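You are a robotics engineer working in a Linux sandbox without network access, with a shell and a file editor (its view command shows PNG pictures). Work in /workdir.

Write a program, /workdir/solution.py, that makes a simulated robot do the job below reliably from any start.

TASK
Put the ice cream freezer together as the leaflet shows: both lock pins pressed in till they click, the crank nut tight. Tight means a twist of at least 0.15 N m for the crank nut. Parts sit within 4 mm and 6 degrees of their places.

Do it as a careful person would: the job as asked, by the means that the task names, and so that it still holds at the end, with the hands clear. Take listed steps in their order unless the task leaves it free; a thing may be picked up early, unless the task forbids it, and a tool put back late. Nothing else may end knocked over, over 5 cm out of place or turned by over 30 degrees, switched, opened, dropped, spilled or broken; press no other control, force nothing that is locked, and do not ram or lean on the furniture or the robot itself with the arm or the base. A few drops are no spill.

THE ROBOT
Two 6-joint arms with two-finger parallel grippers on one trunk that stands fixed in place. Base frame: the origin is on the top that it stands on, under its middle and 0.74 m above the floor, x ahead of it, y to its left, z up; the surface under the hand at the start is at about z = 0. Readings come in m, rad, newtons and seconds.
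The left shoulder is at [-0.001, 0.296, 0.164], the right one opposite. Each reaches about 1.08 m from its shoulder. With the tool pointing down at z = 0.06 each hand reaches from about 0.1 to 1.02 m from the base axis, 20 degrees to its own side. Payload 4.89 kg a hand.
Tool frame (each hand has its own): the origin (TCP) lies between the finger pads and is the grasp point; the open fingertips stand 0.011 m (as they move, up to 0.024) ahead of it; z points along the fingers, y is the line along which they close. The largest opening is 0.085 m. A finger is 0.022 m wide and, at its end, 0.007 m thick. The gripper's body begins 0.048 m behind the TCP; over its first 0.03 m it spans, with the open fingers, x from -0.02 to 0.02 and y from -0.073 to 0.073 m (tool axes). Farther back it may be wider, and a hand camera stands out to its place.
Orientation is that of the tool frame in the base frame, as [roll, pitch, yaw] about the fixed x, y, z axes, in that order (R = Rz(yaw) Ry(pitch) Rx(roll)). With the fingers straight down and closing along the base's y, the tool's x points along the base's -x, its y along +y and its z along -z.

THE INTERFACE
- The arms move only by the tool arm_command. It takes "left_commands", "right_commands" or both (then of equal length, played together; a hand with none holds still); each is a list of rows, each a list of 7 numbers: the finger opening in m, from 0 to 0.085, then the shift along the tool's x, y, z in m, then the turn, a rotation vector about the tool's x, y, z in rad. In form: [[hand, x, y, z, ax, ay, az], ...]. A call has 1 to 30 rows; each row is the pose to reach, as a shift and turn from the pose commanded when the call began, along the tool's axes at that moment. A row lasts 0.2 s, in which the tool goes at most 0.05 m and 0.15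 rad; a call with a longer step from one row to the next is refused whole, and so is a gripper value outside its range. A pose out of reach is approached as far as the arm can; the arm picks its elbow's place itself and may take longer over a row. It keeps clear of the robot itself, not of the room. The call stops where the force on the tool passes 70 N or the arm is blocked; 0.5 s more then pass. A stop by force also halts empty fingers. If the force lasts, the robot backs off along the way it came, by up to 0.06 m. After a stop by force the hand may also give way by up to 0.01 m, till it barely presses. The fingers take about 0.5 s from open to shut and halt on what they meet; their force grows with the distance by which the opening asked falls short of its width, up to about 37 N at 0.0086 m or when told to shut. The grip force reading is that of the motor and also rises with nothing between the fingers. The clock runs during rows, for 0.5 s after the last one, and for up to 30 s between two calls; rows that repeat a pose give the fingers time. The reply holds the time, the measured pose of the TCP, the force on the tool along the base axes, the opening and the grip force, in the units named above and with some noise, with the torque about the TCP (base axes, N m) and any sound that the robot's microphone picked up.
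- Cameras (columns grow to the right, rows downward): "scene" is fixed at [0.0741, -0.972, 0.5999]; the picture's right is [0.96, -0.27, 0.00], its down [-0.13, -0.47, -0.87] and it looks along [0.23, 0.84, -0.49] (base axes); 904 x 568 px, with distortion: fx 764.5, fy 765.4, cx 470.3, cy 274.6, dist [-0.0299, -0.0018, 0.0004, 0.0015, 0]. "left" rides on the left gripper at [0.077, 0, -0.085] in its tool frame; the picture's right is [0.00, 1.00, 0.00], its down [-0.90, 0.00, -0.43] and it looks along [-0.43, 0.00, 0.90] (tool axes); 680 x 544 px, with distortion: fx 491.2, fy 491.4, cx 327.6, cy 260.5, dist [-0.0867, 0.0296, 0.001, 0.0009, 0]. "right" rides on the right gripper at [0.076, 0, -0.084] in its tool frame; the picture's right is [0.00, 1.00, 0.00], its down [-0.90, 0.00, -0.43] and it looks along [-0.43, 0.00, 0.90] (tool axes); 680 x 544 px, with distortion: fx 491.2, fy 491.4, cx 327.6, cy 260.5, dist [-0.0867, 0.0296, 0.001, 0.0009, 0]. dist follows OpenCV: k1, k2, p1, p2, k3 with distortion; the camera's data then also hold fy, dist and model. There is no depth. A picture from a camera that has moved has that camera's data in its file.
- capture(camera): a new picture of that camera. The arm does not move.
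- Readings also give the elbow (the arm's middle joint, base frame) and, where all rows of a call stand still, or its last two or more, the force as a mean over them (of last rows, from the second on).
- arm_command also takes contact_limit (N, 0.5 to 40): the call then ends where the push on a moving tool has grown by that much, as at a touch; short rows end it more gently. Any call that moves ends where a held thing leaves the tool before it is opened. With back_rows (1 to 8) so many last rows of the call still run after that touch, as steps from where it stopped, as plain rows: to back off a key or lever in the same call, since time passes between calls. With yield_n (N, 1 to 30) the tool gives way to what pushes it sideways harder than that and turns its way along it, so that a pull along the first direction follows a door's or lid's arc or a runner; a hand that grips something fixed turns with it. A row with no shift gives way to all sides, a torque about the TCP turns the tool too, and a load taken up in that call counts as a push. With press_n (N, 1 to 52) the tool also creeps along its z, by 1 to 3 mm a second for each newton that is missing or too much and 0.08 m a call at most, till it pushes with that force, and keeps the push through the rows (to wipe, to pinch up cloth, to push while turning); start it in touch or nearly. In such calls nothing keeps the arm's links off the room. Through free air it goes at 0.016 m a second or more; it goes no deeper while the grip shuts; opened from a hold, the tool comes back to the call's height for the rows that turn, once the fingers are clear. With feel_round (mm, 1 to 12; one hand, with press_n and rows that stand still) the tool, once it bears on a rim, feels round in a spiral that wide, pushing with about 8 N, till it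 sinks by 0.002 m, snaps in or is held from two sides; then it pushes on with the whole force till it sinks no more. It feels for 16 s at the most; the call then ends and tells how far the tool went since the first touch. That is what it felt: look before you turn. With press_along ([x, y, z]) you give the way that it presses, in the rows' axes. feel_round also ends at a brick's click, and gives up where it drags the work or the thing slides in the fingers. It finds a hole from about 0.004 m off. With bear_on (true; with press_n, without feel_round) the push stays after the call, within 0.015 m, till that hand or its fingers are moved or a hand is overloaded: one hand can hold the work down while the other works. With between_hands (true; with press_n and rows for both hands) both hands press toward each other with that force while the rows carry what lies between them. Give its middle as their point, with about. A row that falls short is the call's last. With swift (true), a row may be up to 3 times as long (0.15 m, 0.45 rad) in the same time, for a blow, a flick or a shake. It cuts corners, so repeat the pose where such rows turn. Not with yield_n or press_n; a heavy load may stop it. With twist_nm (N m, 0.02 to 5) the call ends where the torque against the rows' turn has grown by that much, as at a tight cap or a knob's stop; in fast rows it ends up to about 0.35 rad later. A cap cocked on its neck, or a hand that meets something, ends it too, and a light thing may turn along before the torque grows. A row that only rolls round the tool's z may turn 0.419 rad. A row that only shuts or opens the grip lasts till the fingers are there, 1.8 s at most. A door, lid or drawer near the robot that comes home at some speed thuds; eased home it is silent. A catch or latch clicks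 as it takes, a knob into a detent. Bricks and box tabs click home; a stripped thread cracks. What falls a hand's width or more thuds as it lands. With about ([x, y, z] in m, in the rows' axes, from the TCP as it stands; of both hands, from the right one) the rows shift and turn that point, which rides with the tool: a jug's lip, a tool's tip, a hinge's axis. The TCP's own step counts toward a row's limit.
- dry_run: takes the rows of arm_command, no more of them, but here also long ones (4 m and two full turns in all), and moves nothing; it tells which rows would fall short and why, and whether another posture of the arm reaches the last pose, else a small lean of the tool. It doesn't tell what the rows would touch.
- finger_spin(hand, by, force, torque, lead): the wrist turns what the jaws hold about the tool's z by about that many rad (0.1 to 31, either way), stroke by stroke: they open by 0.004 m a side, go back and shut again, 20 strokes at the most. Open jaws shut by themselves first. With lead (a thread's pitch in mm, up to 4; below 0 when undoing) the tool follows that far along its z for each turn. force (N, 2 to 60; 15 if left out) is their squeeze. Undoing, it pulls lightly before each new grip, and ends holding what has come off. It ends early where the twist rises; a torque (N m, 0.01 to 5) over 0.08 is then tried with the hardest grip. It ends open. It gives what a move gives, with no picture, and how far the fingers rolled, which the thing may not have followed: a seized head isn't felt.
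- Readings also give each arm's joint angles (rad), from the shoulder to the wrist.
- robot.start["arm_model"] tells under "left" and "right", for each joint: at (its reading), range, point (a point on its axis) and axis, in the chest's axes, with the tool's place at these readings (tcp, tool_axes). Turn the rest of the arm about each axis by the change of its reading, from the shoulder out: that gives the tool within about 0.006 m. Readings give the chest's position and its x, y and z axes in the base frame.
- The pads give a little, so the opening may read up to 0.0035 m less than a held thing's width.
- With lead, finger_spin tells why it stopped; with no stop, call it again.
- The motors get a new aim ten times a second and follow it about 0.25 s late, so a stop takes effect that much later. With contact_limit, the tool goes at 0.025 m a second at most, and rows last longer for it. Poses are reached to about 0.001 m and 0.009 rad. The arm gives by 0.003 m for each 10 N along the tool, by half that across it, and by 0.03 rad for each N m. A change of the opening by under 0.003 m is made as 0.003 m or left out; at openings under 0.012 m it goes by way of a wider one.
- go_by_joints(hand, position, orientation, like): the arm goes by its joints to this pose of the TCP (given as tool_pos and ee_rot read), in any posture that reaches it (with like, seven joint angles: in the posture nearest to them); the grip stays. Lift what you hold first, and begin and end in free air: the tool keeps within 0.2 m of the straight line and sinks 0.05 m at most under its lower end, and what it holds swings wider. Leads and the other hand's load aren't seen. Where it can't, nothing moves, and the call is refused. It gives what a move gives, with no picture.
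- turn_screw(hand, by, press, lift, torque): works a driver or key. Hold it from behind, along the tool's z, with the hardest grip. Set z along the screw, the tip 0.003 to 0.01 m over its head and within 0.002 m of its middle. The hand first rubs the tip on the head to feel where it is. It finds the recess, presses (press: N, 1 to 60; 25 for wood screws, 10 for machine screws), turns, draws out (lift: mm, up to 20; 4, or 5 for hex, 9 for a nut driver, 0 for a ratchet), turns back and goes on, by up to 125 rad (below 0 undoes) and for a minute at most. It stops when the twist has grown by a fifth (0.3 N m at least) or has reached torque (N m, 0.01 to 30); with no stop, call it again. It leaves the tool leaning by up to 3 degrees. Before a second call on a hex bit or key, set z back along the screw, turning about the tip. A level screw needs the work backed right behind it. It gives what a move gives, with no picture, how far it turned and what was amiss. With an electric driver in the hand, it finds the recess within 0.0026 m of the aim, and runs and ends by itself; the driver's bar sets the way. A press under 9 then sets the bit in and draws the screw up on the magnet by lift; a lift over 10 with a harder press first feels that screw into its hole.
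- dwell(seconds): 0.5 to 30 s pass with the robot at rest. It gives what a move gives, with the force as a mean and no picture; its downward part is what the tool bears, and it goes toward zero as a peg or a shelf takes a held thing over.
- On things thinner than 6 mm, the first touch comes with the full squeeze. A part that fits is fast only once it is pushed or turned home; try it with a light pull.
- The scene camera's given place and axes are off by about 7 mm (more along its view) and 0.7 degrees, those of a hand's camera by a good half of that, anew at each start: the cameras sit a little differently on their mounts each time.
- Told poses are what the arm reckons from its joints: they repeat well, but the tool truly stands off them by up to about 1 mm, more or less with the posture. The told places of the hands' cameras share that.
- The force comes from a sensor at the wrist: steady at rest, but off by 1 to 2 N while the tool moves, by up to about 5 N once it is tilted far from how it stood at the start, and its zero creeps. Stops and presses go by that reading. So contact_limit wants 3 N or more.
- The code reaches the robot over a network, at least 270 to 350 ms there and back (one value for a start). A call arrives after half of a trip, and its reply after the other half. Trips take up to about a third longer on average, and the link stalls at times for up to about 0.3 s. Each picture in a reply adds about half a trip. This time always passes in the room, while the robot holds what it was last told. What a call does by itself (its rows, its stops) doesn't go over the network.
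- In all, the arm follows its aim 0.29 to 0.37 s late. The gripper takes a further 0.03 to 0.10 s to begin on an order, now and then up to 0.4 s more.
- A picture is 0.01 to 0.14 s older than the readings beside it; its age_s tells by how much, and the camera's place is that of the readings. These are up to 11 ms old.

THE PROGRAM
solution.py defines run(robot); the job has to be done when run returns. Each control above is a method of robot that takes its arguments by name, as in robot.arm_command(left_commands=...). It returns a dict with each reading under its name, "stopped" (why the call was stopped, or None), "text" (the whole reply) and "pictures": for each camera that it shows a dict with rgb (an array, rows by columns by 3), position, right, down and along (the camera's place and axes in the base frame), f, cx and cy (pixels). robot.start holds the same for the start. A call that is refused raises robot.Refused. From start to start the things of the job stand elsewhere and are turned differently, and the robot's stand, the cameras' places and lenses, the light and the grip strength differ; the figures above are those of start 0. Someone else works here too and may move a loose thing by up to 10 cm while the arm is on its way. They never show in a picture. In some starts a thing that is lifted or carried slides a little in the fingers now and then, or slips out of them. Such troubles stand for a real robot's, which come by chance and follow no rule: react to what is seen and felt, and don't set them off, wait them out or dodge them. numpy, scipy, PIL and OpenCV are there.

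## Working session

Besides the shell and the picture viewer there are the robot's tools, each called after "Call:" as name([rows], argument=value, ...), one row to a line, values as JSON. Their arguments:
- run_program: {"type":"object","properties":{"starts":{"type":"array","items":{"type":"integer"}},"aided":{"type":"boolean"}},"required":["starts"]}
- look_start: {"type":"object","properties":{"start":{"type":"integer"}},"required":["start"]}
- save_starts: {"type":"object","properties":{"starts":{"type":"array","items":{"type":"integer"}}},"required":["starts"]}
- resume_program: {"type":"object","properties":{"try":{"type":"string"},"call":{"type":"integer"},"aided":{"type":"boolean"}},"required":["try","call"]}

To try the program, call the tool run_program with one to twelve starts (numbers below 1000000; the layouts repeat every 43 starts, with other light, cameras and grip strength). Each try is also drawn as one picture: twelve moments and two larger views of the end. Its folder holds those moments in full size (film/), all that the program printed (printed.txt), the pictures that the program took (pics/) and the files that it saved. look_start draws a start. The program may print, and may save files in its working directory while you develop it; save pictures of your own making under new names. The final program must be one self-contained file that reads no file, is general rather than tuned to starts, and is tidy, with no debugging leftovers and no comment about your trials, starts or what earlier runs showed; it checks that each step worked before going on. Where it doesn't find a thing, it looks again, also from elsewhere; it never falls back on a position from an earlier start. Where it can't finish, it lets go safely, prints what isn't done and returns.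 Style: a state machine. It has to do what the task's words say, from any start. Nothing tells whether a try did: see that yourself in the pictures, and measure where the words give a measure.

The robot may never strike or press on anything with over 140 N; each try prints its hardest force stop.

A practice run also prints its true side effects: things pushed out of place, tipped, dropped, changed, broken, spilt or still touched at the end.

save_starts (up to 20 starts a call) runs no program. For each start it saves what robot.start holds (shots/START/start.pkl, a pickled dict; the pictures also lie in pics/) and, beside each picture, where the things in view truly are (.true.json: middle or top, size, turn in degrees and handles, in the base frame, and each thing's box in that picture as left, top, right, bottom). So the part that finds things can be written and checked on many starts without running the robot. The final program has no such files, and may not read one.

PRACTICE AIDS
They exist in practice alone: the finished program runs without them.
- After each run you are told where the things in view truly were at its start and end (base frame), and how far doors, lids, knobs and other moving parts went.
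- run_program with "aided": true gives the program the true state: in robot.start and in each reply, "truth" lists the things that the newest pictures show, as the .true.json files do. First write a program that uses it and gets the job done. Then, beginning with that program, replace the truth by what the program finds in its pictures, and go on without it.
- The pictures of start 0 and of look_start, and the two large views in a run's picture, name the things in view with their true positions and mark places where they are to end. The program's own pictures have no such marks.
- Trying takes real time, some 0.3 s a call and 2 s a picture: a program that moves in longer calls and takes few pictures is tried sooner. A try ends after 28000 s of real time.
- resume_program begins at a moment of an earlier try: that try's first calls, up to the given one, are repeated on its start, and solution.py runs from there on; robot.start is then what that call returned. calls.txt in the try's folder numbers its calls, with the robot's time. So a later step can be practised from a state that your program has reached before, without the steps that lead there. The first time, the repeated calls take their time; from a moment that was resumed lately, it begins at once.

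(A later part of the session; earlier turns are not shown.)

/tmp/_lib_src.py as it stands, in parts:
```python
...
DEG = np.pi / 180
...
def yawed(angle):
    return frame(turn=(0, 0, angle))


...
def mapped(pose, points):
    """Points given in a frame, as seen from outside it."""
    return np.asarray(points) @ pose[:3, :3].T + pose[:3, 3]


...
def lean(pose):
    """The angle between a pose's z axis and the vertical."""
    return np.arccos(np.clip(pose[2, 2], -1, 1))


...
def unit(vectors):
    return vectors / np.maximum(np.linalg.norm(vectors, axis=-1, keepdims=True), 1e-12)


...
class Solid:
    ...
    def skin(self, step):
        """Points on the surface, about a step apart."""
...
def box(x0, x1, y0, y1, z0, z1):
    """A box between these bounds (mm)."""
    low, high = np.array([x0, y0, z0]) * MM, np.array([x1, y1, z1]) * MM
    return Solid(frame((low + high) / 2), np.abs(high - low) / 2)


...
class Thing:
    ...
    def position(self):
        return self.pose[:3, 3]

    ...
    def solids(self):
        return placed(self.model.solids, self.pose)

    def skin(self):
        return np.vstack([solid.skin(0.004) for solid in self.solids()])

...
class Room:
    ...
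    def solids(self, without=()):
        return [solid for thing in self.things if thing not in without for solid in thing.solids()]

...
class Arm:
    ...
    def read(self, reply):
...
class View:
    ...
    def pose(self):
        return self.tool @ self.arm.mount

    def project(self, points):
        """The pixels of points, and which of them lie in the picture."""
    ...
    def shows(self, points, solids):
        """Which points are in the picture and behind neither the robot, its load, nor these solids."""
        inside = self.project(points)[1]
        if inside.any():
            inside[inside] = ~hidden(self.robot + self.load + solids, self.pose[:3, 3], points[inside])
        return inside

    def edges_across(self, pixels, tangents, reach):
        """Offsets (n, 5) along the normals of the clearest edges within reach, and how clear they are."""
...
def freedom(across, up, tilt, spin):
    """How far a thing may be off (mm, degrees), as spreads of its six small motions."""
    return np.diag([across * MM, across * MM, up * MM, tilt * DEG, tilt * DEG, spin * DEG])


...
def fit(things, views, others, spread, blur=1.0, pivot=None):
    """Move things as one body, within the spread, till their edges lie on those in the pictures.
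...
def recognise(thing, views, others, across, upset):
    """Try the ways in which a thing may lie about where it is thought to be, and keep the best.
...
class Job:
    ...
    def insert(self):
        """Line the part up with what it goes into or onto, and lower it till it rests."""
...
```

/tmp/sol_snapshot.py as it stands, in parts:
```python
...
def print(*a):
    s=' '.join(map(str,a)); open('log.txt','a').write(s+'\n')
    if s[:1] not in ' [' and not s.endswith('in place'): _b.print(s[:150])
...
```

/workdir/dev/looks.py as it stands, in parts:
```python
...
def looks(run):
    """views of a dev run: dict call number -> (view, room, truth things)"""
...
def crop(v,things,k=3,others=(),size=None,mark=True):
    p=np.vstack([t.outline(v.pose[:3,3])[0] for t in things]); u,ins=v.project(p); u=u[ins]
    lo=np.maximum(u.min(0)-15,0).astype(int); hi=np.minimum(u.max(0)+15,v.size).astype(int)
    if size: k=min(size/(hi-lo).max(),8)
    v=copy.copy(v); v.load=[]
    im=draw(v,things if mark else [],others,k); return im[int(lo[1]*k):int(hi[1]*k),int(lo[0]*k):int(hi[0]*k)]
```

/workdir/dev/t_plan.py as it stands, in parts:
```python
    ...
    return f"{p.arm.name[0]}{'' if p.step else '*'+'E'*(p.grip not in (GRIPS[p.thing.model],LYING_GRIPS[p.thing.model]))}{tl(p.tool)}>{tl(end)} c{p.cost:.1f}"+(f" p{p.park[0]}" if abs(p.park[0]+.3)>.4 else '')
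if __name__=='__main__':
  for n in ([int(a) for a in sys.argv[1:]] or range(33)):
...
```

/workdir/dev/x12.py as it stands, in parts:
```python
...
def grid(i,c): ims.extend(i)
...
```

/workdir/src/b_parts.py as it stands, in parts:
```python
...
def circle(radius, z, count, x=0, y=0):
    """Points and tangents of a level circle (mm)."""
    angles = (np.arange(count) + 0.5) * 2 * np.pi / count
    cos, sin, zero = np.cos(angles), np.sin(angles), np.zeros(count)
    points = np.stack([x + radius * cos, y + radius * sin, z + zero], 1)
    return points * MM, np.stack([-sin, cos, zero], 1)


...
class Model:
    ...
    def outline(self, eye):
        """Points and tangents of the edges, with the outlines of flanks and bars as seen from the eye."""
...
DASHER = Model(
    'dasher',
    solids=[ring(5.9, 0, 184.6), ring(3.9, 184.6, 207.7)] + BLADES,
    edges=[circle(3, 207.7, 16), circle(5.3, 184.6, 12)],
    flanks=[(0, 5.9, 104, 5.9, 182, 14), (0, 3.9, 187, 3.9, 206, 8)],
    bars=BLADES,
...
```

Call:
run_program(starts=[22,1,5,7,8,10], aided=true)

```text
start 22: the program ran to its end; ended at 1040 s after 394 calls; force stops 0; side effects: none; picture: runs/042_start22/film.png
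truly, at the start (base frame, m): freezer tub middle [0.228, 0.005, 0.094], turned -71.0 degrees; cream can middle [0.45, 0.121, 0.064], turned 70.0 degrees; dasher middle [0.469, 0.302, 0.104], turned 44.0 degrees; can lid middle [0.215, 0.236, 0.015], turned -159.0 degrees; freezer bridge middle [0.54, -0.377, 0.009], turned 9.0 degrees; bearing bush middle [0.229, -0.335, 0.013], turned -58.0 degrees; freezer crank middle [0.342, -0.5, 0.026], turned 26.0 degrees; lock pin middle [0.503, -0.231, 0.011], turned 141.0 degrees; lock pin middle [0.477, -0.104, 0.011], turned -75.0 degrees; crank nut middle [0.342, -0.206, 0.012], turned -135.0 degrees; leaflet middle [0.658, 0.036, 0.133], turned -89.0 degrees
truly, at the end (base frame, m): freezer tub middle [0.228, 0.005, 0.094], turned -71.0 degrees; cream can middle [0.228, 0.004, 0.08], turned 34.0 degrees; dasher middle [0.333, 0.122, 0.021], turned -89.0 degrees; can lid middle [0.215, 0.236, 0.015], turned -159.0 degrees; freezer bridge middle [0.54, -0.377, 0.009], turned 9.0 degrees; bearing bush middle [0.229, -0.335, 0.013], turned -58.0 degrees; freezer crank middle [0.342, -0.5, 0.026], turned 26.0 degrees; lock pin middle [0.503, -0.231, 0.011], turned 141.0 degrees; lock pin middle [0.477, -0.104, 0.011], turned -75.0 degrees; crank nut middle [0.342, -0.206, 0.012], turned -135.0 degrees
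INSERT: the dasher slipped out of the fingers
PICK: the dasher is not where it was
PICK: the dasher is not where it was
PICK: the dasher is not where it was
not found: dasher
CHOOSE: the dasher is not found
PICK: the dasher is not where it was
PICK: the dasher has moved
not found: dasher
PICK: the dasher is not where it was
Not done: dasher, lid, bridge, lock pin, lock pin, bush, crank, crank nut

start 1: the program ran to its end; ended at 1104 s after 669 calls; force stops 0; side effects: none; picture: runs/042_start1/film.png
truly, at the start (base frame, m): freezer tub middle [0.318, 0.035, 0.094], turned 179.0 degrees; cream can middle [0.447, 0.248, 0.064], turned -48.0 degrees; dasher middle [0.449, 0.474, 0.104], turned -122.0 degrees; can lid middle [0.29, 0.272, 0.015], turned -153.0 degrees; freezer bridge middle [0.457, -0.208, 0.009], turned -85.0 degrees; bearing bush middle [0.492, -0.225, 0.013], turned 114.0 degrees; freezer crank middle [0.112, -0.145, 0.026], turned -139.0 degrees; lock pin middle [0.664, -0.183, 0.011], turned -19.0 degrees; lock pin middle [0.596, -0.181, 0.011], turned -58.0 degrees; crank nut middle [0.268, -0.148, 0.012], turned 29.0 degrees; leaflet middle [0.681, 0.088, 0.133], turned -93.0 degrees; pin holder middle [0.375, -0.18, 0.015], turned -90.0 degrees
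truly, at the end (base frame, m): freezer tub middle [0.318, 0.035, 0.094], turned 179.0 degrees; cream can middle [0.318, 0.035, 0.08], turned -89.0 degrees; can lid middle [0.319, 0.035, 0.15], turned 165.0 degrees; freezer bridge middle [0.318, 0.035, 0.185], turned -1.0 degrees; bearing bush middle [0.319, 0.035, 0.192], turned -155.0 degrees; freezer crank middle [0.296, 0.064, 0.231], turned 128.0 degrees; lock pin middle [0.418, 0.033, 0.186], turned 11.0 degrees; lock pin middle [0.218, 0.037, 0.186], turned -114.0 degrees; crank nut middle [0.319, 0.036, 0.231], turned 15.0 degrees
PICK: the fingers do not hold the lid
crank nut: tightened with 0.32 N m
The freezer is put together.

start 5: the program ran to its end; ended at 1400 s after 761 calls; force stops 0; side effects: none; picture: runs/042_start5/film.png
truly, at the start (base frame, m): freezer tub middle [0.304, 0.121, 0.094], turned 22.0 degrees; cream can middle [0.459, 0.337, 0.064], turned 81.0 degrees; dasher middle [0.462, 0.489, 0.104], turned -92.0 degrees; can lid middle [0.292, 0.369, 0.015], turned 71.0 degrees; freezer bridge middle [0.491, -0.233, 0.009], turned -103.0 degrees; bearing bush middle [0.222, -0.221, 0.012], turned -23.0 degrees; freezer crank middle [0.173, -0.038, 0.026], turned 1.0 degrees; lock pin middle [0.153, -0.288, 0.011], turned -25.0 degrees; lock pin middle [0.513, -0.045, 0.011], turned -2.0 degrees; crank nut middle [0.286, -0.256, 0.012], turned -28.0 degrees; pin holder middle [0.375, -0.13, 0.015], turned -90.0 degrees; leaflet middle [0.678, 0.102, 0.133], turned -92.0 degrees
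truly, at the end (base frame, m): freezer tub middle [0.304, 0.121, 0.094], turned 22.0 degrees; cream can middle [0.306, 0.121, 0.08], turned -171.0 degrees; dasher middle [0.306, 0.123, 0.124], turned -165.0 degrees; can lid middle [0.305, 0.122, 0.15], turned 11.0 degrees; freezer bridge middle [0.305, 0.122, 0.185], turned -158.0 degrees; bearing bush middle [0.306, 0.123, 0.192], turned 79.0 degrees; freezer crank middle [0.337, 0.103, 0.231], turned -34.0 degrees; lock pin middle [0.212, 0.084, 0.186], turned -140.0 degrees; lock pin middle [0.397, 0.158, 0.186], turned 32.0 degrees; crank nut middle [0.306, 0.123, 0.231], turned -15.0 degrees
PICK: the cream can slipped out of the fingers
PICK: the cream can slipped out of the fingers
PICK: the cream can slipped out of the fingers
the cream can sticks 3 mm above its place
PICK: the fingers do not hold the lock pin
crank nut: tightened with 0.29 N m
The freezer is put together.

start 7: the program ran to its end; ended at 877 s after 542 calls; force stops 0; side effects: none; picture: runs/042_start7/film.png
truly, at the start (base frame, m): freezer tub middle [0.33, 0.011, 0.094], turned 6.0 degrees; cream can middle [0.458, 0.227, 0.064], turned 5.0 degrees; dasher middle [0.371, 0.407, 0.104], turned -118.0 degrees; can lid middle [0.203, 0.253, 0.015], turned 102.0 degrees; freezer bridge middle [0.53, -0.36, 0.009], turned 98.0 degrees; bearing bush middle [0.451, -0.373, 0.012], turned 87.0 degrees; freezer crank middle [0.22, -0.195, 0.026], turned 170.0 degrees; lock pin middle [0.285, -0.413, 0.011], turned -91.0 degrees; crank nut middle [0.306, -0.279, 0.012], turned 103.0 degrees; leaflet middle [0.677, 0.063, 0.133], turned -94.0 degrees
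truly, at the end (base frame, m): freezer tub middle [0.33, 0.011, 0.094], turned 6.0 degrees; cream can middle [0.33, 0.012, 0.08], turned -28.0 degrees; dasher middle [0.33, 0.013, 0.124], turned -179.0 degrees; can lid middle [0.33, 0.013, 0.15], turned 68.0 degrees; freezer bridge middle [0.33, 0.012, 0.185], turned -174.0 degrees; bearing bush middle [0.33, 0.013, 0.192], turned 156.0 degrees; freezer crank middle [0.305, 0.04, 0.231], turned 133.0 degrees; lock pin middle [0.231, 0.0, 0.186], turned -134.0 degrees; lock pin middle [0.43, 0.022, 0.186], turned -153.0 degrees; crank nut middle [0.33, 0.013, 0.231], turned 110.0 degrees
crank nut: tightened with 0.33 N m
The freezer is put together.

start 8: the program ran to its end; ended at 978 s after 621 calls; force stops 0; side effects: none; picture: runs/042_start8/film.png
truly, at the start (base frame, m): freezer tub middle [0.303, -0.016, 0.094], turned -89.0 degrees; cream can middle [0.39, 0.21, 0.064], turned -128.0 degrees; dasher middle [0.317, 0.351, 0.104], turned 39.0 degrees; can lid middle [0.186, 0.191, 0.015], turned -93.0 degrees; freezer bridge middle [0.455, -0.164, 0.009], turned -82.0 degrees; bearing bush middle [0.405, -0.171, 0.012], turned 90.0 degrees; freezer crank middle [0.117, 0.035, 0.026], turned 126.0 degrees; lock pin middle [0.152, -0.261, 0.011], turned 20.0 degrees; crank nut middle [0.112, -0.156, 0.012], turned 40.0 degrees; leaflet middle [0.63, -0.016, 0.133], turned -89.0 degrees; pin holder middle [0.325, -0.28, 0.015], turned -90.0 degrees
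truly, at the end (base frame, m): freezer tub middle [0.303, -0.016, 0.094], turned -89.0 degrees; cream can middle [0.302, -0.016, 0.08], turned -157.0 degrees; can lid middle [0.303, -0.017, 0.15], turned -122.0 degrees; freezer bridge middle [0.303, -0.018, 0.185], turned 91.0 degrees; bearing bush middle [0.303, -0.017, 0.192], turned 122.0 degrees; freezer crank middle [0.275, -0.041, 0.231], turned -141.0 degrees; lock pin middle [0.3, 0.084, 0.186], turned -81.0 degrees; lock pin middle [0.305, -0.116, 0.186], turned -121.0 degrees; crank nut middle [0.303, -0.017, 0.231], turned 14.0 degrees
crank nut: tightened with 0.29 N m
The freezer is put together.

start 10: the program ran to its end; ended at 926 s after 563 calls; force stops 0; side effects: none; picture: runs/042_start10/film.png
truly, at the start (base frame, m): freezer tub middle [0.283, 0.136, 0.094], turned -165.0 degrees; cream can middle [0.492, 0.314, 0.064], turned -89.0 degrees; dasher middle [0.449, 0.482, 0.104], turned -15.0 degrees; can lid middle [0.317, 0.45, 0.015], turned -95.0 degrees; freezer bridge middle [0.185, -0.357, 0.009], turned 82.0 degrees; bearing bush middle [0.24, -0.034, 0.012], turned -149.0 degrees; freezer crank middle [0.448, -0.278, 0.026], turned -82.0 degrees; lock pin middle [0.505, -0.135, 0.011], turned 15.0 degrees; lock pin middle [0.22, -0.164, 0.011], turned -61.0 degrees; crank nut middle [0.295, -0.167, 0.012], turned 34.0 degrees; leaflet middle [0.667, 0.119, 0.133], turned -93.0 degrees
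truly, at the end (base frame, m): freezer tub middle [0.283, 0.136, 0.094], turned -165.0 degrees; cream can middle [0.284, 0.136, 0.08], turned -136.0 degrees; dasher middle [0.285, 0.137, 0.124], turned -90.0 degrees; can lid middle [0.285, 0.137, 0.15], turned -161.0 degrees; freezer bridge middle [0.284, 0.136, 0.185], turned 15.0 degrees; bearing bush middle [0.285, 0.137, 0.192], turned -134.0 degrees; freezer crank middle [0.314, 0.115, 0.231], turned -38.0 degrees; lock pin middle [0.187, 0.109, 0.186], turned 56.0 degrees; lock pin middle [0.38, 0.162, 0.186], turned -125.0 degrees; crank nut middle [0.285, 0.137, 0.231], turned 33.0 degrees
crank nut: tightened with 0.35 N m
The freezer is put together.
```

```bash
cd /workdir; sed -n '14,200p' runs/042_start22/log.txt | cut -c1-190; grep -n -B4 -A8 "do not hold" runs/042_start1/log.txt | cut -c1-170
```

```text
[insert #44-64 t116 cpu1] 
[choose #64-64 t116 cpu0] dasher l 0>0 c0.2 at [0.469 0.302 0.001]
   #67 confirm sher:(-0.3,-0.2,0.1) t0.0/0 y1.0 0.66/128
   #71 confirm sher:(0.3,-0.1,-0.0) t0.0/0 y0.5 0.65/186
[pick #64-82 t142 cpu1] 
   #83 sight_held sher:(0.3,0.5,0.0) t0.2/0 y0.3 0.72/155 0.72/155 0.72/155 0.61/163 0.51/181 0.45/182 0.40/184 0.34/185 0.34/185 0.31/185 0.30/184 0.27/185 d[ 0.5 -0.2 -0.2] r[0.1 0.2 0.2]
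[carry #82-83 t142 cpu1] dasher l 0>0 c0.2 at [0.468 0.302 0.075]
   #85 l {} z302.6 F[0.0, -0.9, -0.9] Tz-0.01 w0.0 thud row 7 (left hand): the held thing left the tool; the commanded pose is now the measu
[insert #83-85 t146 cpu0] 
INSERT: the dasher slipped out of the fingers
[recover #85-89 t151 cpu0] 
[survey #89-114 t195 cpu52] 
[choose #114-114 t195 cpu7] dasher l* 30>30 c5.1 at [0.435 0.133 0.038]
   #117 confirm sher:(0.3,3.2,-0.0) t98.6/100 y-70.5 0.44/136
[pick #114-117 t230 cpu0] 
[choose #117-117 t230 cpu9] dasher l* 30>29 c4.2 at [0.436 0.135 0.037]
   #118 confirm sher:(0.3,3.2,-0.0) t98.6/100 y-70.5 0.42/134
[pick #117-118 t230 cpu0] 
PICK: the dasher is not where it was
[recover #118-118 t230 cpu0] 
[survey #118-142 t283 cpu52] 
[choose #142-142 t283 cpu8] dasher l* 30>30 c4.7 at [0.435 0.133 0.039]
   #145 confirm sher:(0.4,0.6,-0.6) t100.4/100 y-66.7 0.44/133
[pick #142-145 t317 cpu0] 
PICK: the dasher is not where it was
[recover #145-145 t317 cpu0] 
[survey #145-169 t362 cpu48] 
[choose #169-169 t362 cpu8] dasher l* 30>31 c5.1 at [0.435 0.133 0.039]
   #172 confirm sher:(0.4,0.9,-1.2) t100.7/100 y-65.7 0.43/132
[pick #169-172 t396 cpu1] 
PICK: the dasher is not where it was
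[recover #172-172 t396 cpu0] 
not found: dasher
[survey #172-224 t520 cpu147] 
[choose #224-224 t520 cpu0] dasher l* 30>31 c5.1 at [0.435 0.133 0.039]
CHOOSE: the dasher is not found
[recover #224-224 t520 cpu0] 
[survey #224-274 t675 cpu115] 
[choose #274-274 t675 cpu5] dasher l* 30>30 c5.1 at [0.435 0.133 0.038]
   #277 confirm sher:(0.1,0.0,-0.8) t100.1/100 y-67.5 0.44/133
[pick #274-277 t710 cpu0] 
PICK: the dasher is not where it was
[recover #277-277 t710 cpu0] 
[survey #277-329 t836 cpu123] 
[choose #329-329 t836 cpu7] dasher l* 30>30 c5.1 at [0.435 0.133 0.038]
   #332 confirm sher:(0.3,3.3,-1.0) t99.3/100 y-68.9 0.47/132
   #336 confirm sher:(0.3,3.3,-1.0) t99.3/100 y-68.9 0.43/73
[pick #329-336 t875 cpu1] 
PICK: the dasher has moved
[recover #336-336 t875 cpu0] 
not found: dasher
[survey #336-389 t1001 cpu88] 
[choose #389-389 t1001 cpu5] dasher l* 30>30 c4.8 at [0.435 0.133 0.039]
   #392 confirm sher:(-0.1,0.5,0.3) t99.9/100 y-67.4 0.43/131
[pick #389-392 t1035 cpu0] 
PICK: the dasher is not where it was
Not done: dasher, lid, bridge, lock pin, lock pin, bush, crank, crank nut
[give_up #392-392 t1035 cpu0] 
[finish #392-394 t1040 cpu0] 
28-[choose #106-106 t182 cpu2] lid l 30>30 c1.6 at [ 0.289  0.272 -0.001]
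29-   #111 confirm lid:(-0.2,0.2,0.0) t0.0/0 0.88/100
30-   #115 confirm lid:(0.0,0.2,-0.1) t0.0/0 0.84/109
31-[pick #106-125 t211 cpu0] 
32:PICK: the fingers do not hold the lid
33-[recover #125-127 t213 cpu0] 
34-[survey #127-152 t258 cpu12] 
35-[choose #152-152 t258 cpu1] lid l 30>30 c1.6 at [ 0.352  0.322 -0.001]
36-   #155 confirm lid:(0.4,-0.7,-0.3) t0.0/0 0.88/104
37-   #159 confirm lid:(0.4,-0.4,0.3) t0.0/0 0.85/109
38-[pick #152-170 t297 cpu0] 
39-   #171 sight_held lid:(-0.2,-0.2,-0.4) t0.1/0 0.76/91 0.76/91 0.76/91 0.76/91 d[0.2 0.  0.2] r[-0.1 -0.2 -0. ]
40-[carry #170-171 t297 cpu0] lid l 30>30 c1.6 at [0.352 0.323 0.075]
```

```bash
cd /workdir && head -50 runs/042_start5/log.txt | cut -c1-190;  grep -n -B6 -A8 "do not hold" runs/042_start5/log.txt | cut -c1-170
```

```text
[survey #0-26 t46 cpu16] 
[choose #26-26 t46 cpu0] cream can l 0>0 c0.5 at [ 0.459  0.336 -0.   ]
   #29 confirm  can:(0.4,-0.5,0.2) t0.0/0 0.90/96
   #33 confirm  can:(0.2,-0.3,0.1) t0.0/0 0.72/107
   #44 l {} z194.8 F[-1.2, 0.3, 0.4] Tz0.0 w0.0  row 9 (left hand): the held thing left the tool; the commanded pose is now the measu
[pick #26-44 t88 cpu0] 
PICK: the cream can slipped out of the fingers
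[recover #44-46 t91 cpu0] 
[survey #46-71 t137 cpu18] 
[choose #71-71 t137 cpu1] cream can l 0>0 c0.5 at [ 0.447  0.349 -0.   ]
   #74 confirm  can:(0.1,-0.3,0.2) t0.0/0 0.90/96
   #78 confirm  can:(0.1,0.2,0.3) t0.0/0 0.73/106
   #87 l {} z183.9 F[-0.6, 0.4, 0.0] Tz0.01 w0.0  row 7 (left hand): the held thing left the tool; the commanded pose is now the measu
[pick #71-87 t178 cpu0] 
PICK: the cream can slipped out of the fingers
[recover #87-89 t181 cpu0] 
[survey #89-114 t226 cpu19] 
[choose #114-114 t226 cpu1] cream can l 0>0 c0.5 at [ 0.446  0.351 -0.001]
   #117 confirm  can:(0.2,-0.3,0.2) t0.0/0 0.90/96
   #121 confirm  can:(-0.2,-0.0,0.1) t0.0/0 0.73/107
   #132 l {} z199.0 F[-1.2, 0.1, 0.2] Tz0.0 w0.0  row 9 (left hand): the held thing left the tool; the commanded pose is now the measu
[pick #114-132 t272 cpu0] 
PICK: the cream can slipped out of the fingers
[recover #132-136 t277 cpu0] 
[survey #136-161 t323 cpu18] 
[choose #161-161 t323 cpu1] cream can l 0>0 c0.5 at [ 0.455  0.341 -0.001]
   #164 confirm  can:(1.0,-0.1,-0.1) t0.0/0 0.90/96
   #168 confirm  can:(0.3,-0.1,0.3) t0.0/0 0.72/107
[pick #161-179 t367 cpu0] 
   #180 sight_held  can:(1.0,0.2,-0.5) t0.1/0 0.69/69 0.68/69 0.67/70 0.60/70 0.37/74 0.21/92 d[-0.9  0.8  0.4] r[-0.1 -0.2 -0.1]
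[carry #179-180 t367 cpu0] cream can l 0>0 c0.5 at [0.455 0.341 0.076]
   #185 sight_freezer tub:(0.4,-0.1,-0.2) t0.0/0 y-0.0 0.85/130
   #188 sight_held  can:(-0.1,-0.1,0.8) t0.2/0 0.39/68 0.78/72 0.78/72 0.78/72 0.78/72 0.22/92 d[0.5 0.4 5.9] r[-0.  -0.1  0. ]
   #188 sight_freezer tub:(0.6,-0.2,-0.1) t0.0/0 y0.0 0.80/255
   #196 l {'contact_limit': 6} z150.7 F[-0.9, 0.8, -1.5] Tz0.01 w0.0033  row 5 (left hand): touch; the comman
   #197 l {'press_n': 9, 'feel_round': 4} z150.4 F[-1.9, 0.9, 5.8] Tz0.02 w0.0033  
the cream can sticks 3 mm above its place
   #201 sight_held  can:(0.3,0.2,-0.2) t0.2/0 0.61/71 0.79/75 0.79/75 0.79/75 0.63/72 d[ 0.5 -0.2  3.1] r[ 0.1  0.3 -0. ]
   #201 sight_freezer tub:(0.6,-0.2,-0.4) t0.0/0 y-0.0 0.82/256
   #211 l {'contact_limit': 6} z150.5 F[-0.8, 0.5, -1.5] Tz0.03 w0.0033  row 7 (left hand): touch; the comman
   #215 check_seat  can:(0.5,-0.0,0.2) t0.1/0 z16.2 0.88/104
cream can: in place
[insert #180-215 t446 cpu2] 
[choose #215-215 t446 cpu1] dasher l 0>0 c0.2 at [0.466 0.499 0.001]
   #220 confirm sher:(0.1,0.0,-0.0) t0.0/0 y-0.5 0.68/138
   #224 confirm sher:(0.5,-0.1,-0.0) t0.0/0 y0.2 0.61/182
[pick #215-234 t475 cpu1] 
   #235 sight_held sher:(0.6,0.2,0.3) t0.3/0 y0.2 0.73/156 0.73/156 0.73/156 0.59/170 0.56/173 0.43/182 0.38/180 0.33/182 0.31/181 0.29/181 0.27/181 0.30/181 d[-0.1 -0.7 -0.2] r[ 0.2 -0.  -0
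[carry #234-235 t475 cpu1] dasher l 0>0 c0.2 at [0.467 0.498 0.075]
   #240 sight_freezer tub:(0.9,-0.7,-0.2) t0.0/0 y-0.0  can:(1.0,-0.5,0.4) t0.1/0 0.84/257 0.88/115
81-bridge: in place
82-[insert #318-338 t638 cpu1] 
83-[choose #338-338 t638 cpu2] lock pin r 45>-45 c2.5 at [ 0.51  -0.043  0.01 ]
84-   #343 confirm  pin:(-1.5,0.7,-0.5) t90.0/90 0.56/116
85-   #347 confirm  pin:(-0.9,0.4,-1.6) t90.0/90 0.59/111
86-[pick #338-357 t673 cpu1] 
87:PICK: the fingers do not hold the lock pin
88-[recover #357-359 t676 cpu0] 
89-[survey #359-387 t731 cpu13] 
90-[choose #387-387 t731 cpu2] lock pin r 45>-45 c2.6 at [0.538 0.018 0.012]
91-   #392 confirm  pin:(-1.9,0.1,-0.3) t90.0/90 0.60/118
92-   #396 confirm  pin:(-0.9,-0.1,-1.5) t90.0/90 0.58/110
93-[pick #387-407 t780 cpu2] 
94-   #408 sight_held  pin:(-1.0,-0.4,-1.0) t89.6/90 0.45/114 0.46/114 0.46/114 0.45/114 d[ 0.2  0.  -0.7] r[ 0.2 -0.4 -0.1]
95-[carry #407-408 t780 cpu0] lock pin r 45>-45 c2.6 at [0.537 0.018 0.085]
```

```bash
cd /workdir && export OMP_NUM_THREADS=1 && cat > dev/x34.py <<'E'
import sys; sys.path.insert(0,'/workdir/dev')
from looks import *
V=looks(sys.argv[1]); ims=[]
for n in map(int,sys.argv[2:]):
    v=V[n]; th=[t for t in v.room.things if t.model is DASHER][0]
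    print(n,th.rest,th.position.round(4))
    res=[]
    for d in range(-90,90,10):
        t=Thing(DASHER,th.pose@yawed(d*DEG)); mid=mapped(t.pose,(0,0,.1))
        m=fit([t],[v],v.room.solids([th]),freedom(4,4,3,4),1.2,mid)
        roll=np.degrees(np.arctan2(t.pose[2,1],-t.pose[2,0]))
        res.append((m.trust,roll,lean(t.pose)/DEG,t.position[2]*1e3,t.skin()[:,2].min()*1e3,t))
    res.sort(key=lambda r:-r[0])
    for r in res[:3]: print('   ',np.round(r[:5],2))
    ims+=[cv2.resize(crop(v,[res[0][5]],size=800,mark=m),(800,800)) if 0 else crop(v,[res[0][5]],size=800,mark=m) for m in (False,True)]
H=max(i.shape[0] for i in ims); W=max(i.shape[1] for i in ims)
grid([np.pad(i,((0,H-i.shape[0]),(0,W-i.shape[1]),(0,0))) for i in ims],4 if W<450 else 2)
E
python3 dev/x34.py 042_start22 332 336
```

```text
332 (100, 38.2, -60) [0.43 0.13 0.04]
    [  0.44 -92.56 106.08  58.34  -2.94]
    [  0.43 -61.3   99.96  37.29  -2.49]
    [  0.43 -49.22 102.87  48.    -2.  ]
336 (100, 38.2, -60) [0.44 0.14 0.04]
    [  0.4  -90.89  99.25  36.03  -5.86]
    [  0.4  -60.47  99.35  36.9   -1.32]
    [  0.39   3.17 102.05  44.47 -15.24]
```

View /workdir/dev/v.png

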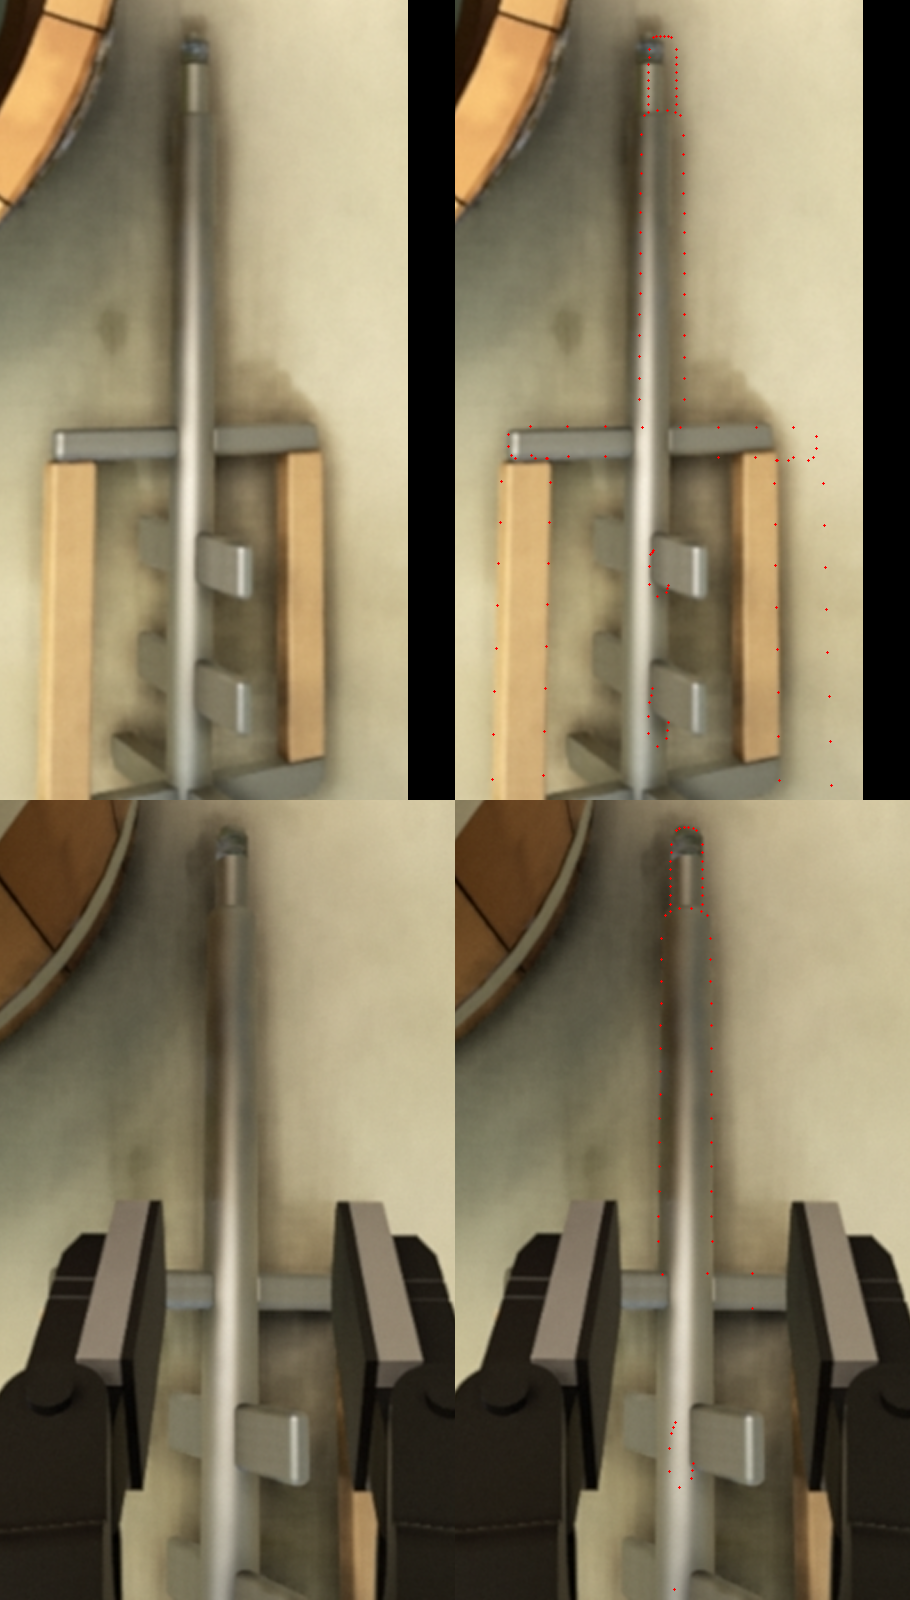

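```bash
cd /workdir && export OMP_NUM_THREADS=1 && cat > dev/x38.py <<'E'
import sys; sys.path.insert(0,'/workdir/dev')
from looks import *
def marked(v,t,others,size=800,blur=1.2):
    p,tg=t.outline(v.pose[:3,3]); s=v.shows(p,others+t.solids()); p,tg=p[s],tg[s]
    px=v.project(p)[0]; al=unit(v.project(p+1e-4*tg)[0]-px); off,cl=v.edges_across(px,al,3)
    sc=(cl*np.exp(-.5*(off/blur)**2)).max(1)
    lo=np.maximum(px.min(0)-15,0).astype(int); hi=np.minimum(px.max(0)+15,v.size).astype(int); k=size/(hi-lo).max()
    im=cv2.resize(v.image[lo[1]:hi[1],lo[0]:hi[0],::-1].astype(np.uint8),None,fx=k,fy=k,interpolation=cv2.INTER_CUBIC)
    for u,c in zip(px,sc): cv2.circle(im,tuple(((u-lo+.5)*k).astype(int).tolist()),2,(0,int(255*c),int(255*(1-c))),-1)
    return im
if __name__=='__main__':
    ims=[]
    for run,ns in (('042_start22',(332,336)),('041_start22',(333,337))):
        V=looks(run)
        for n in ns:
            v=V[n]; th=[t for t in v.room.things if t.model is DASHER][0]; o=v.room.solids([th]); t=copy.copy(th)
            if run[2]=='1': t.pose=yawed(0)@t.pose; m=recognise(t,[v],o,4,True)
            else: m=fit([t],[v],o,freedom(2,1,1,2),1.2,mapped(t.pose,(0,0,.1)))
            print(run,n,m,t.rest); ims.append(marked(v,t,o))
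    H=max(i.shape[0] for i in ims); W=max(i.shape[1] for i in ims)
    grid([np.pad(i,((0,H-i.shape[0]),(0,W-i.shape[1]),(0,0))) for i in ims],4)
E
python3 dev/x38.py
```

```text
042_start22 332 Match(share=np.float64(0.47859243686233277), count=132) (100, 38.2, -60)
042_start22 336 Match(share=np.float64(0.4277259189690544), count=73) (100, 38.2, -60)
041_start22 333 Match(share=np.float64(0.6328722420841558), count=102) (100, 41, 90)
041_start22 337 Match(share=np.float64(0.5894676043539799), count=87) (100, 41, 90)
```

View /workdir/dev/v.png

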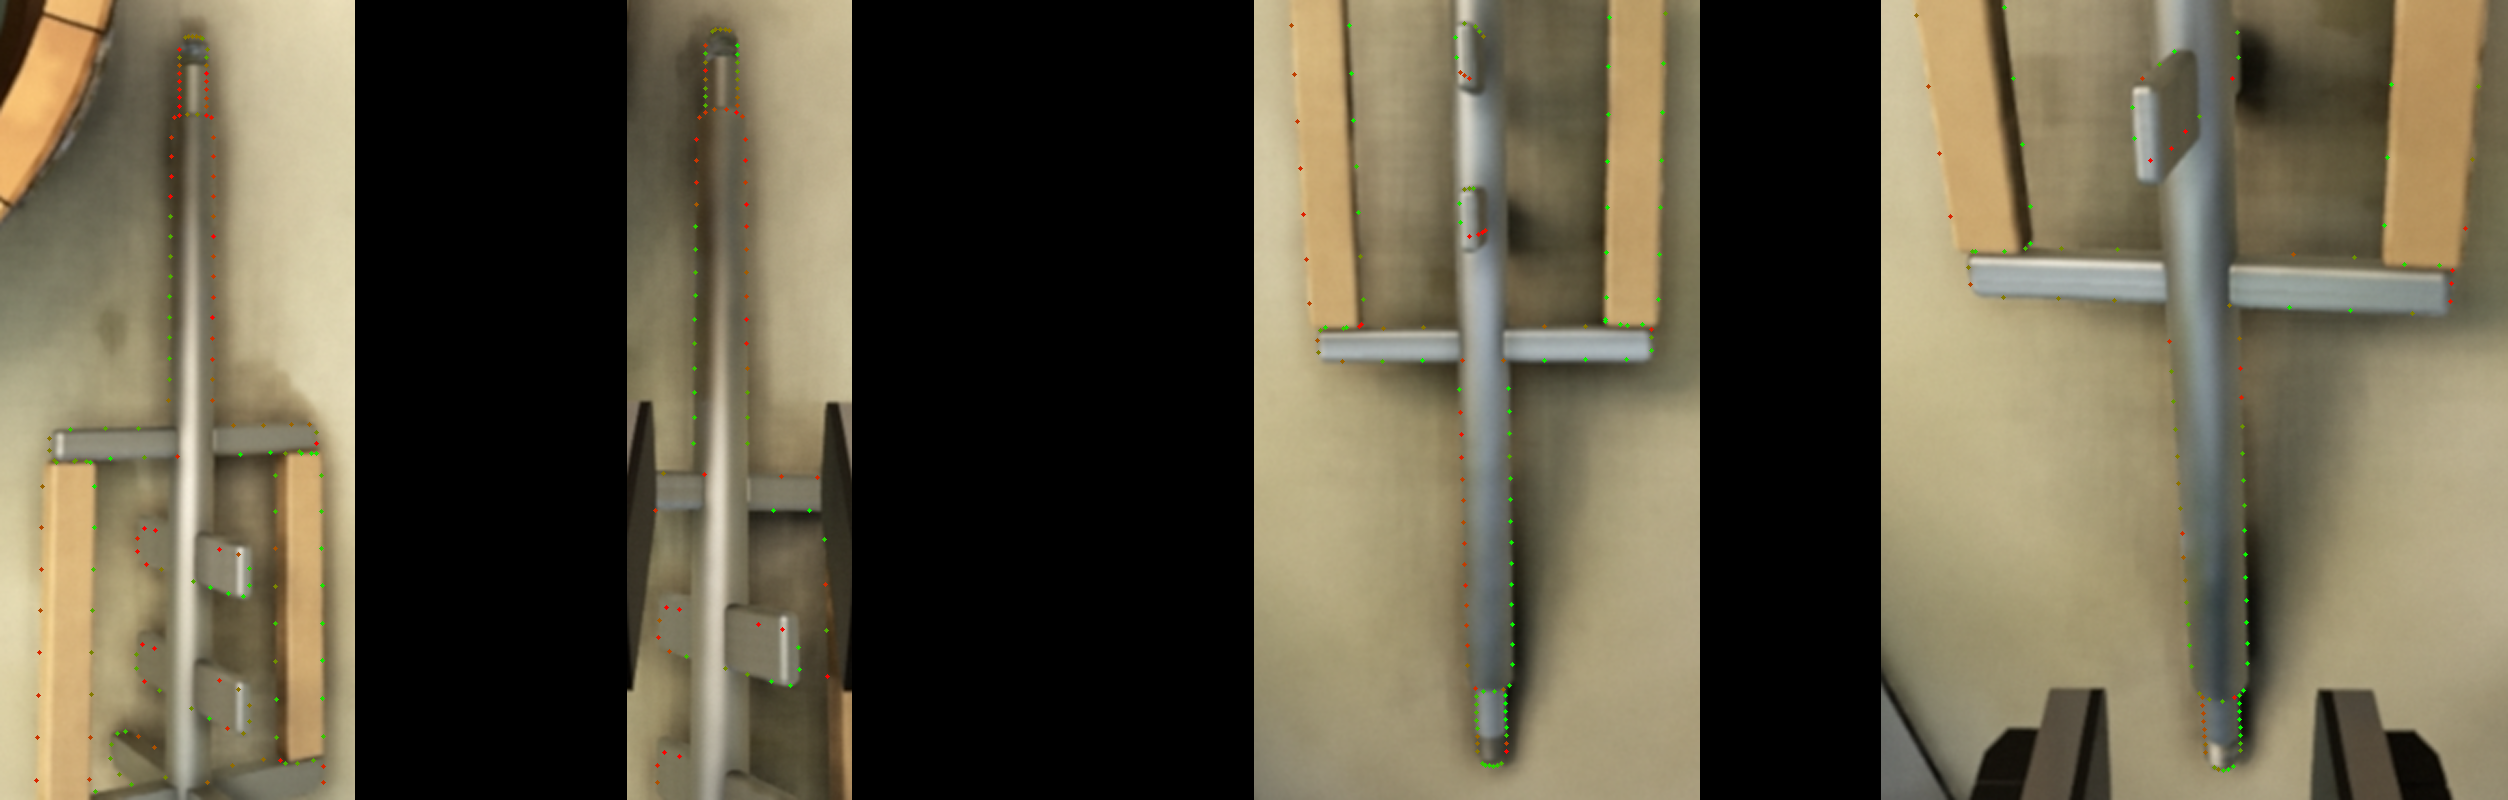

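```bash
cd /workdir && export OMP_NUM_THREADS=1 && cat > dev/x39.py <<'E'
import sys; sys.path.insert(0,'/workdir/dev')
from looks import *
import re
sets=[]
for r in ['041_start22','042_start22','042_start1','042_start5','042_start7','042_start8','042_start10','041_start4','041_start25']:
    d='/workdir/runs/'+r
    L=re.findall(r'#(\d+) (confirm|sight_held) sher',open(d+'/log.txt').read())
    V=looks(r); cnt=0
    for n,k in L:
        v=V[int(n)]; th=[t for t in v.room.things if t.model is DASHER][0]; o=v.room.solids([th]); v.load=[]
        if r=='041_start22' and k!='confirm': continue
        if r=='042_start22' and int(n) in (118,172,277,392): continue
        t=copy.copy(th)
        if k=='confirm' and r!='042_start22': m=recognise(t,[v],o,4,True)
        else: m=fit([t],[v],o,freedom(2,1,1,2),1.2,mapped(t.pose,(0,0,.1)))
        sets.append((v,o,t))
ly=np.array([t.lying for *_,t in sets]); print(len(sets),ly.sum())
P=dict(c=41,ct=3.3,ch=9.8,p=27.7,pt=1.9,p1=28.5,p2=37.5,p3=60.5,p4=69.8,b0=29,b1=41,bt=3.2,bh=91.5,t=39.7,tt=2.6,t0=92.3,t1=99.7)
def setm(P):
    g=type('',(),P)
    B=[box(-g.c,g.c,-g.ct,g.ct,0,g.ch),box(-g.ct,g.ct,-g.c,g.c,0,g.ch),box(-g.pt,g.pt,-g.p,g.p,g.p1,g.p2),box(-g.pt,g.pt,-g.p,g.p,g.p3,g.p4),
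       box(g.b0,g.b1,-g.bt,g.bt,9,g.bh),box(-g.b1,-g.b0,-g.bt,g.bt,9,g.bh),box(-g.t,g.t,-g.tt,g.tt,g.t0,g.t1)]
    DASHER.bars=B; DASHER.solids=DASHER.solids[:2]+B
def score(P,keep=False):
    setm(P); out=[]
    for v,o,t in sets:
        if not keep: t=copy.copy(t)
        out.append(fit([t],[v],o,freedom(.5,.5,.3,.5),1.2,mapped(t.pose,(0,0,.1))).share)
    out=np.array(out); return out[ly].mean()+out[~ly].mean(),out
best,o=score(P,True); print(best,o[ly],o[~ly].mean(),flush=True)
for step in (1.,.4):
    for k in P:
        for s in (step,-step):
            moved=False
            while True:
                Q={**P,k:round(P[k]+s,2)}; b,o2=score(Q)
                if b>best+.001: best,P,o,moved=b,Q,o2,True
                else: break
            if moved: break
    best,o=score(P,True); print(best,P,o[ly],o[~ly].mean(),flush=True)
E
timeout 560 python3 dev/x39.py
```

```text
41 8
1.2397072742111264 [0.64 0.59 0.62 0.58 0.42 0.44 0.48 0.43] 0.7165045420775684
1.274263845456233 {'c': 41, 'ct': 3.3, 'ch': 9.8, 'p': 27.7, 'pt': 1.9, 'p1': 28.5, 'p2': 40.5, 'p3': 60.5, 'p4': 72.8, 'b0': 29, 'b1': 41, 'bt': 3.2, 'bh': 91.5, 't': 39.7, 'tt': 2.6, 't0': 92.3, 't1': 99.7} [0.67 0.63 0.63 0.63 0.44 0.42 0.5  0.46] 0.7275372137746803
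1.2769134383015563 {'c': 41, 'ct': 3.3, 'ch': 9.8, 'p': 27.7, 'pt': 1.9, 'p1': 28.1, 'p2': 40.9, 'p3': 60.5, 'p4': 72.8, 'b0': 29, 'b1': 41, 'bt': 3.2, 'bh': 91.5, 't': 39.7, 'tt': 2.6, 't0': 92.3, 't1': 99.7} [0.67 0.63 0.64 0.63 0.44 0.43 0.5  0.47] 0.7279497724188821
```

```bash
cd /workdir && cat dev/x31.py
```

```text
import sys; sys.path.insert(0,'/workdir/dev')
from looks import *
run=sys.argv[1]; a,b=int(sys.argv[2]),int(sys.argv[3]); m=NAMES[sys.argv[4]]
V=looks(run); vs=[V[n] for n in V if a<=n<=b]; M=Mosaic(vs)
L={l['n']:l for l in pickle.load(open(glob.glob(f'/workdir/runs/{run}*')[0]+'/looks.pkl','rb'))[1]}
print({(tuple(t['centre']),t['yaw'],t['tilt']) for v in vs for t in L[v.n]['truth'] if t['name']==sys.argv[4]})
others=[s for t in vs[0].room.things if t.model in SEARCH_ORDER[0]+SEARCH_ORDER[1] for s in t.solids()]; M.cover(others)
rests=m.rests+m.falls; best=[]
for rest in rests[:1] if m.small else rests:
    t0=time.time(); C=M.candidates(m,rest); print(rest,f'{time.time()-t0:.1f}s')
    for sc,p in C:
        th=Thing(m,p); mt=recognise(th,vs,others,5,True); best.append((sc+2*mt.trust,th))
        print(f'  {sc:.2f} {mt.share:.2f}/{mt.count} q{sc+2*mt.trust:.2f}',(mapped(th.pose,(.0373*(m is CRANK),0,MID[m]*MM))*1e3).round(),round(th.bearing/DEG),th.rest,round(lean(th.pose)/DEG))
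th=max(best,key=lambda b:b[0])[1]
ims=[]
for v in vs:
    try: ims.append(crop(v,[th],others=others,size=330))
    except Exception: pass
grid(ims[:8],4)
```

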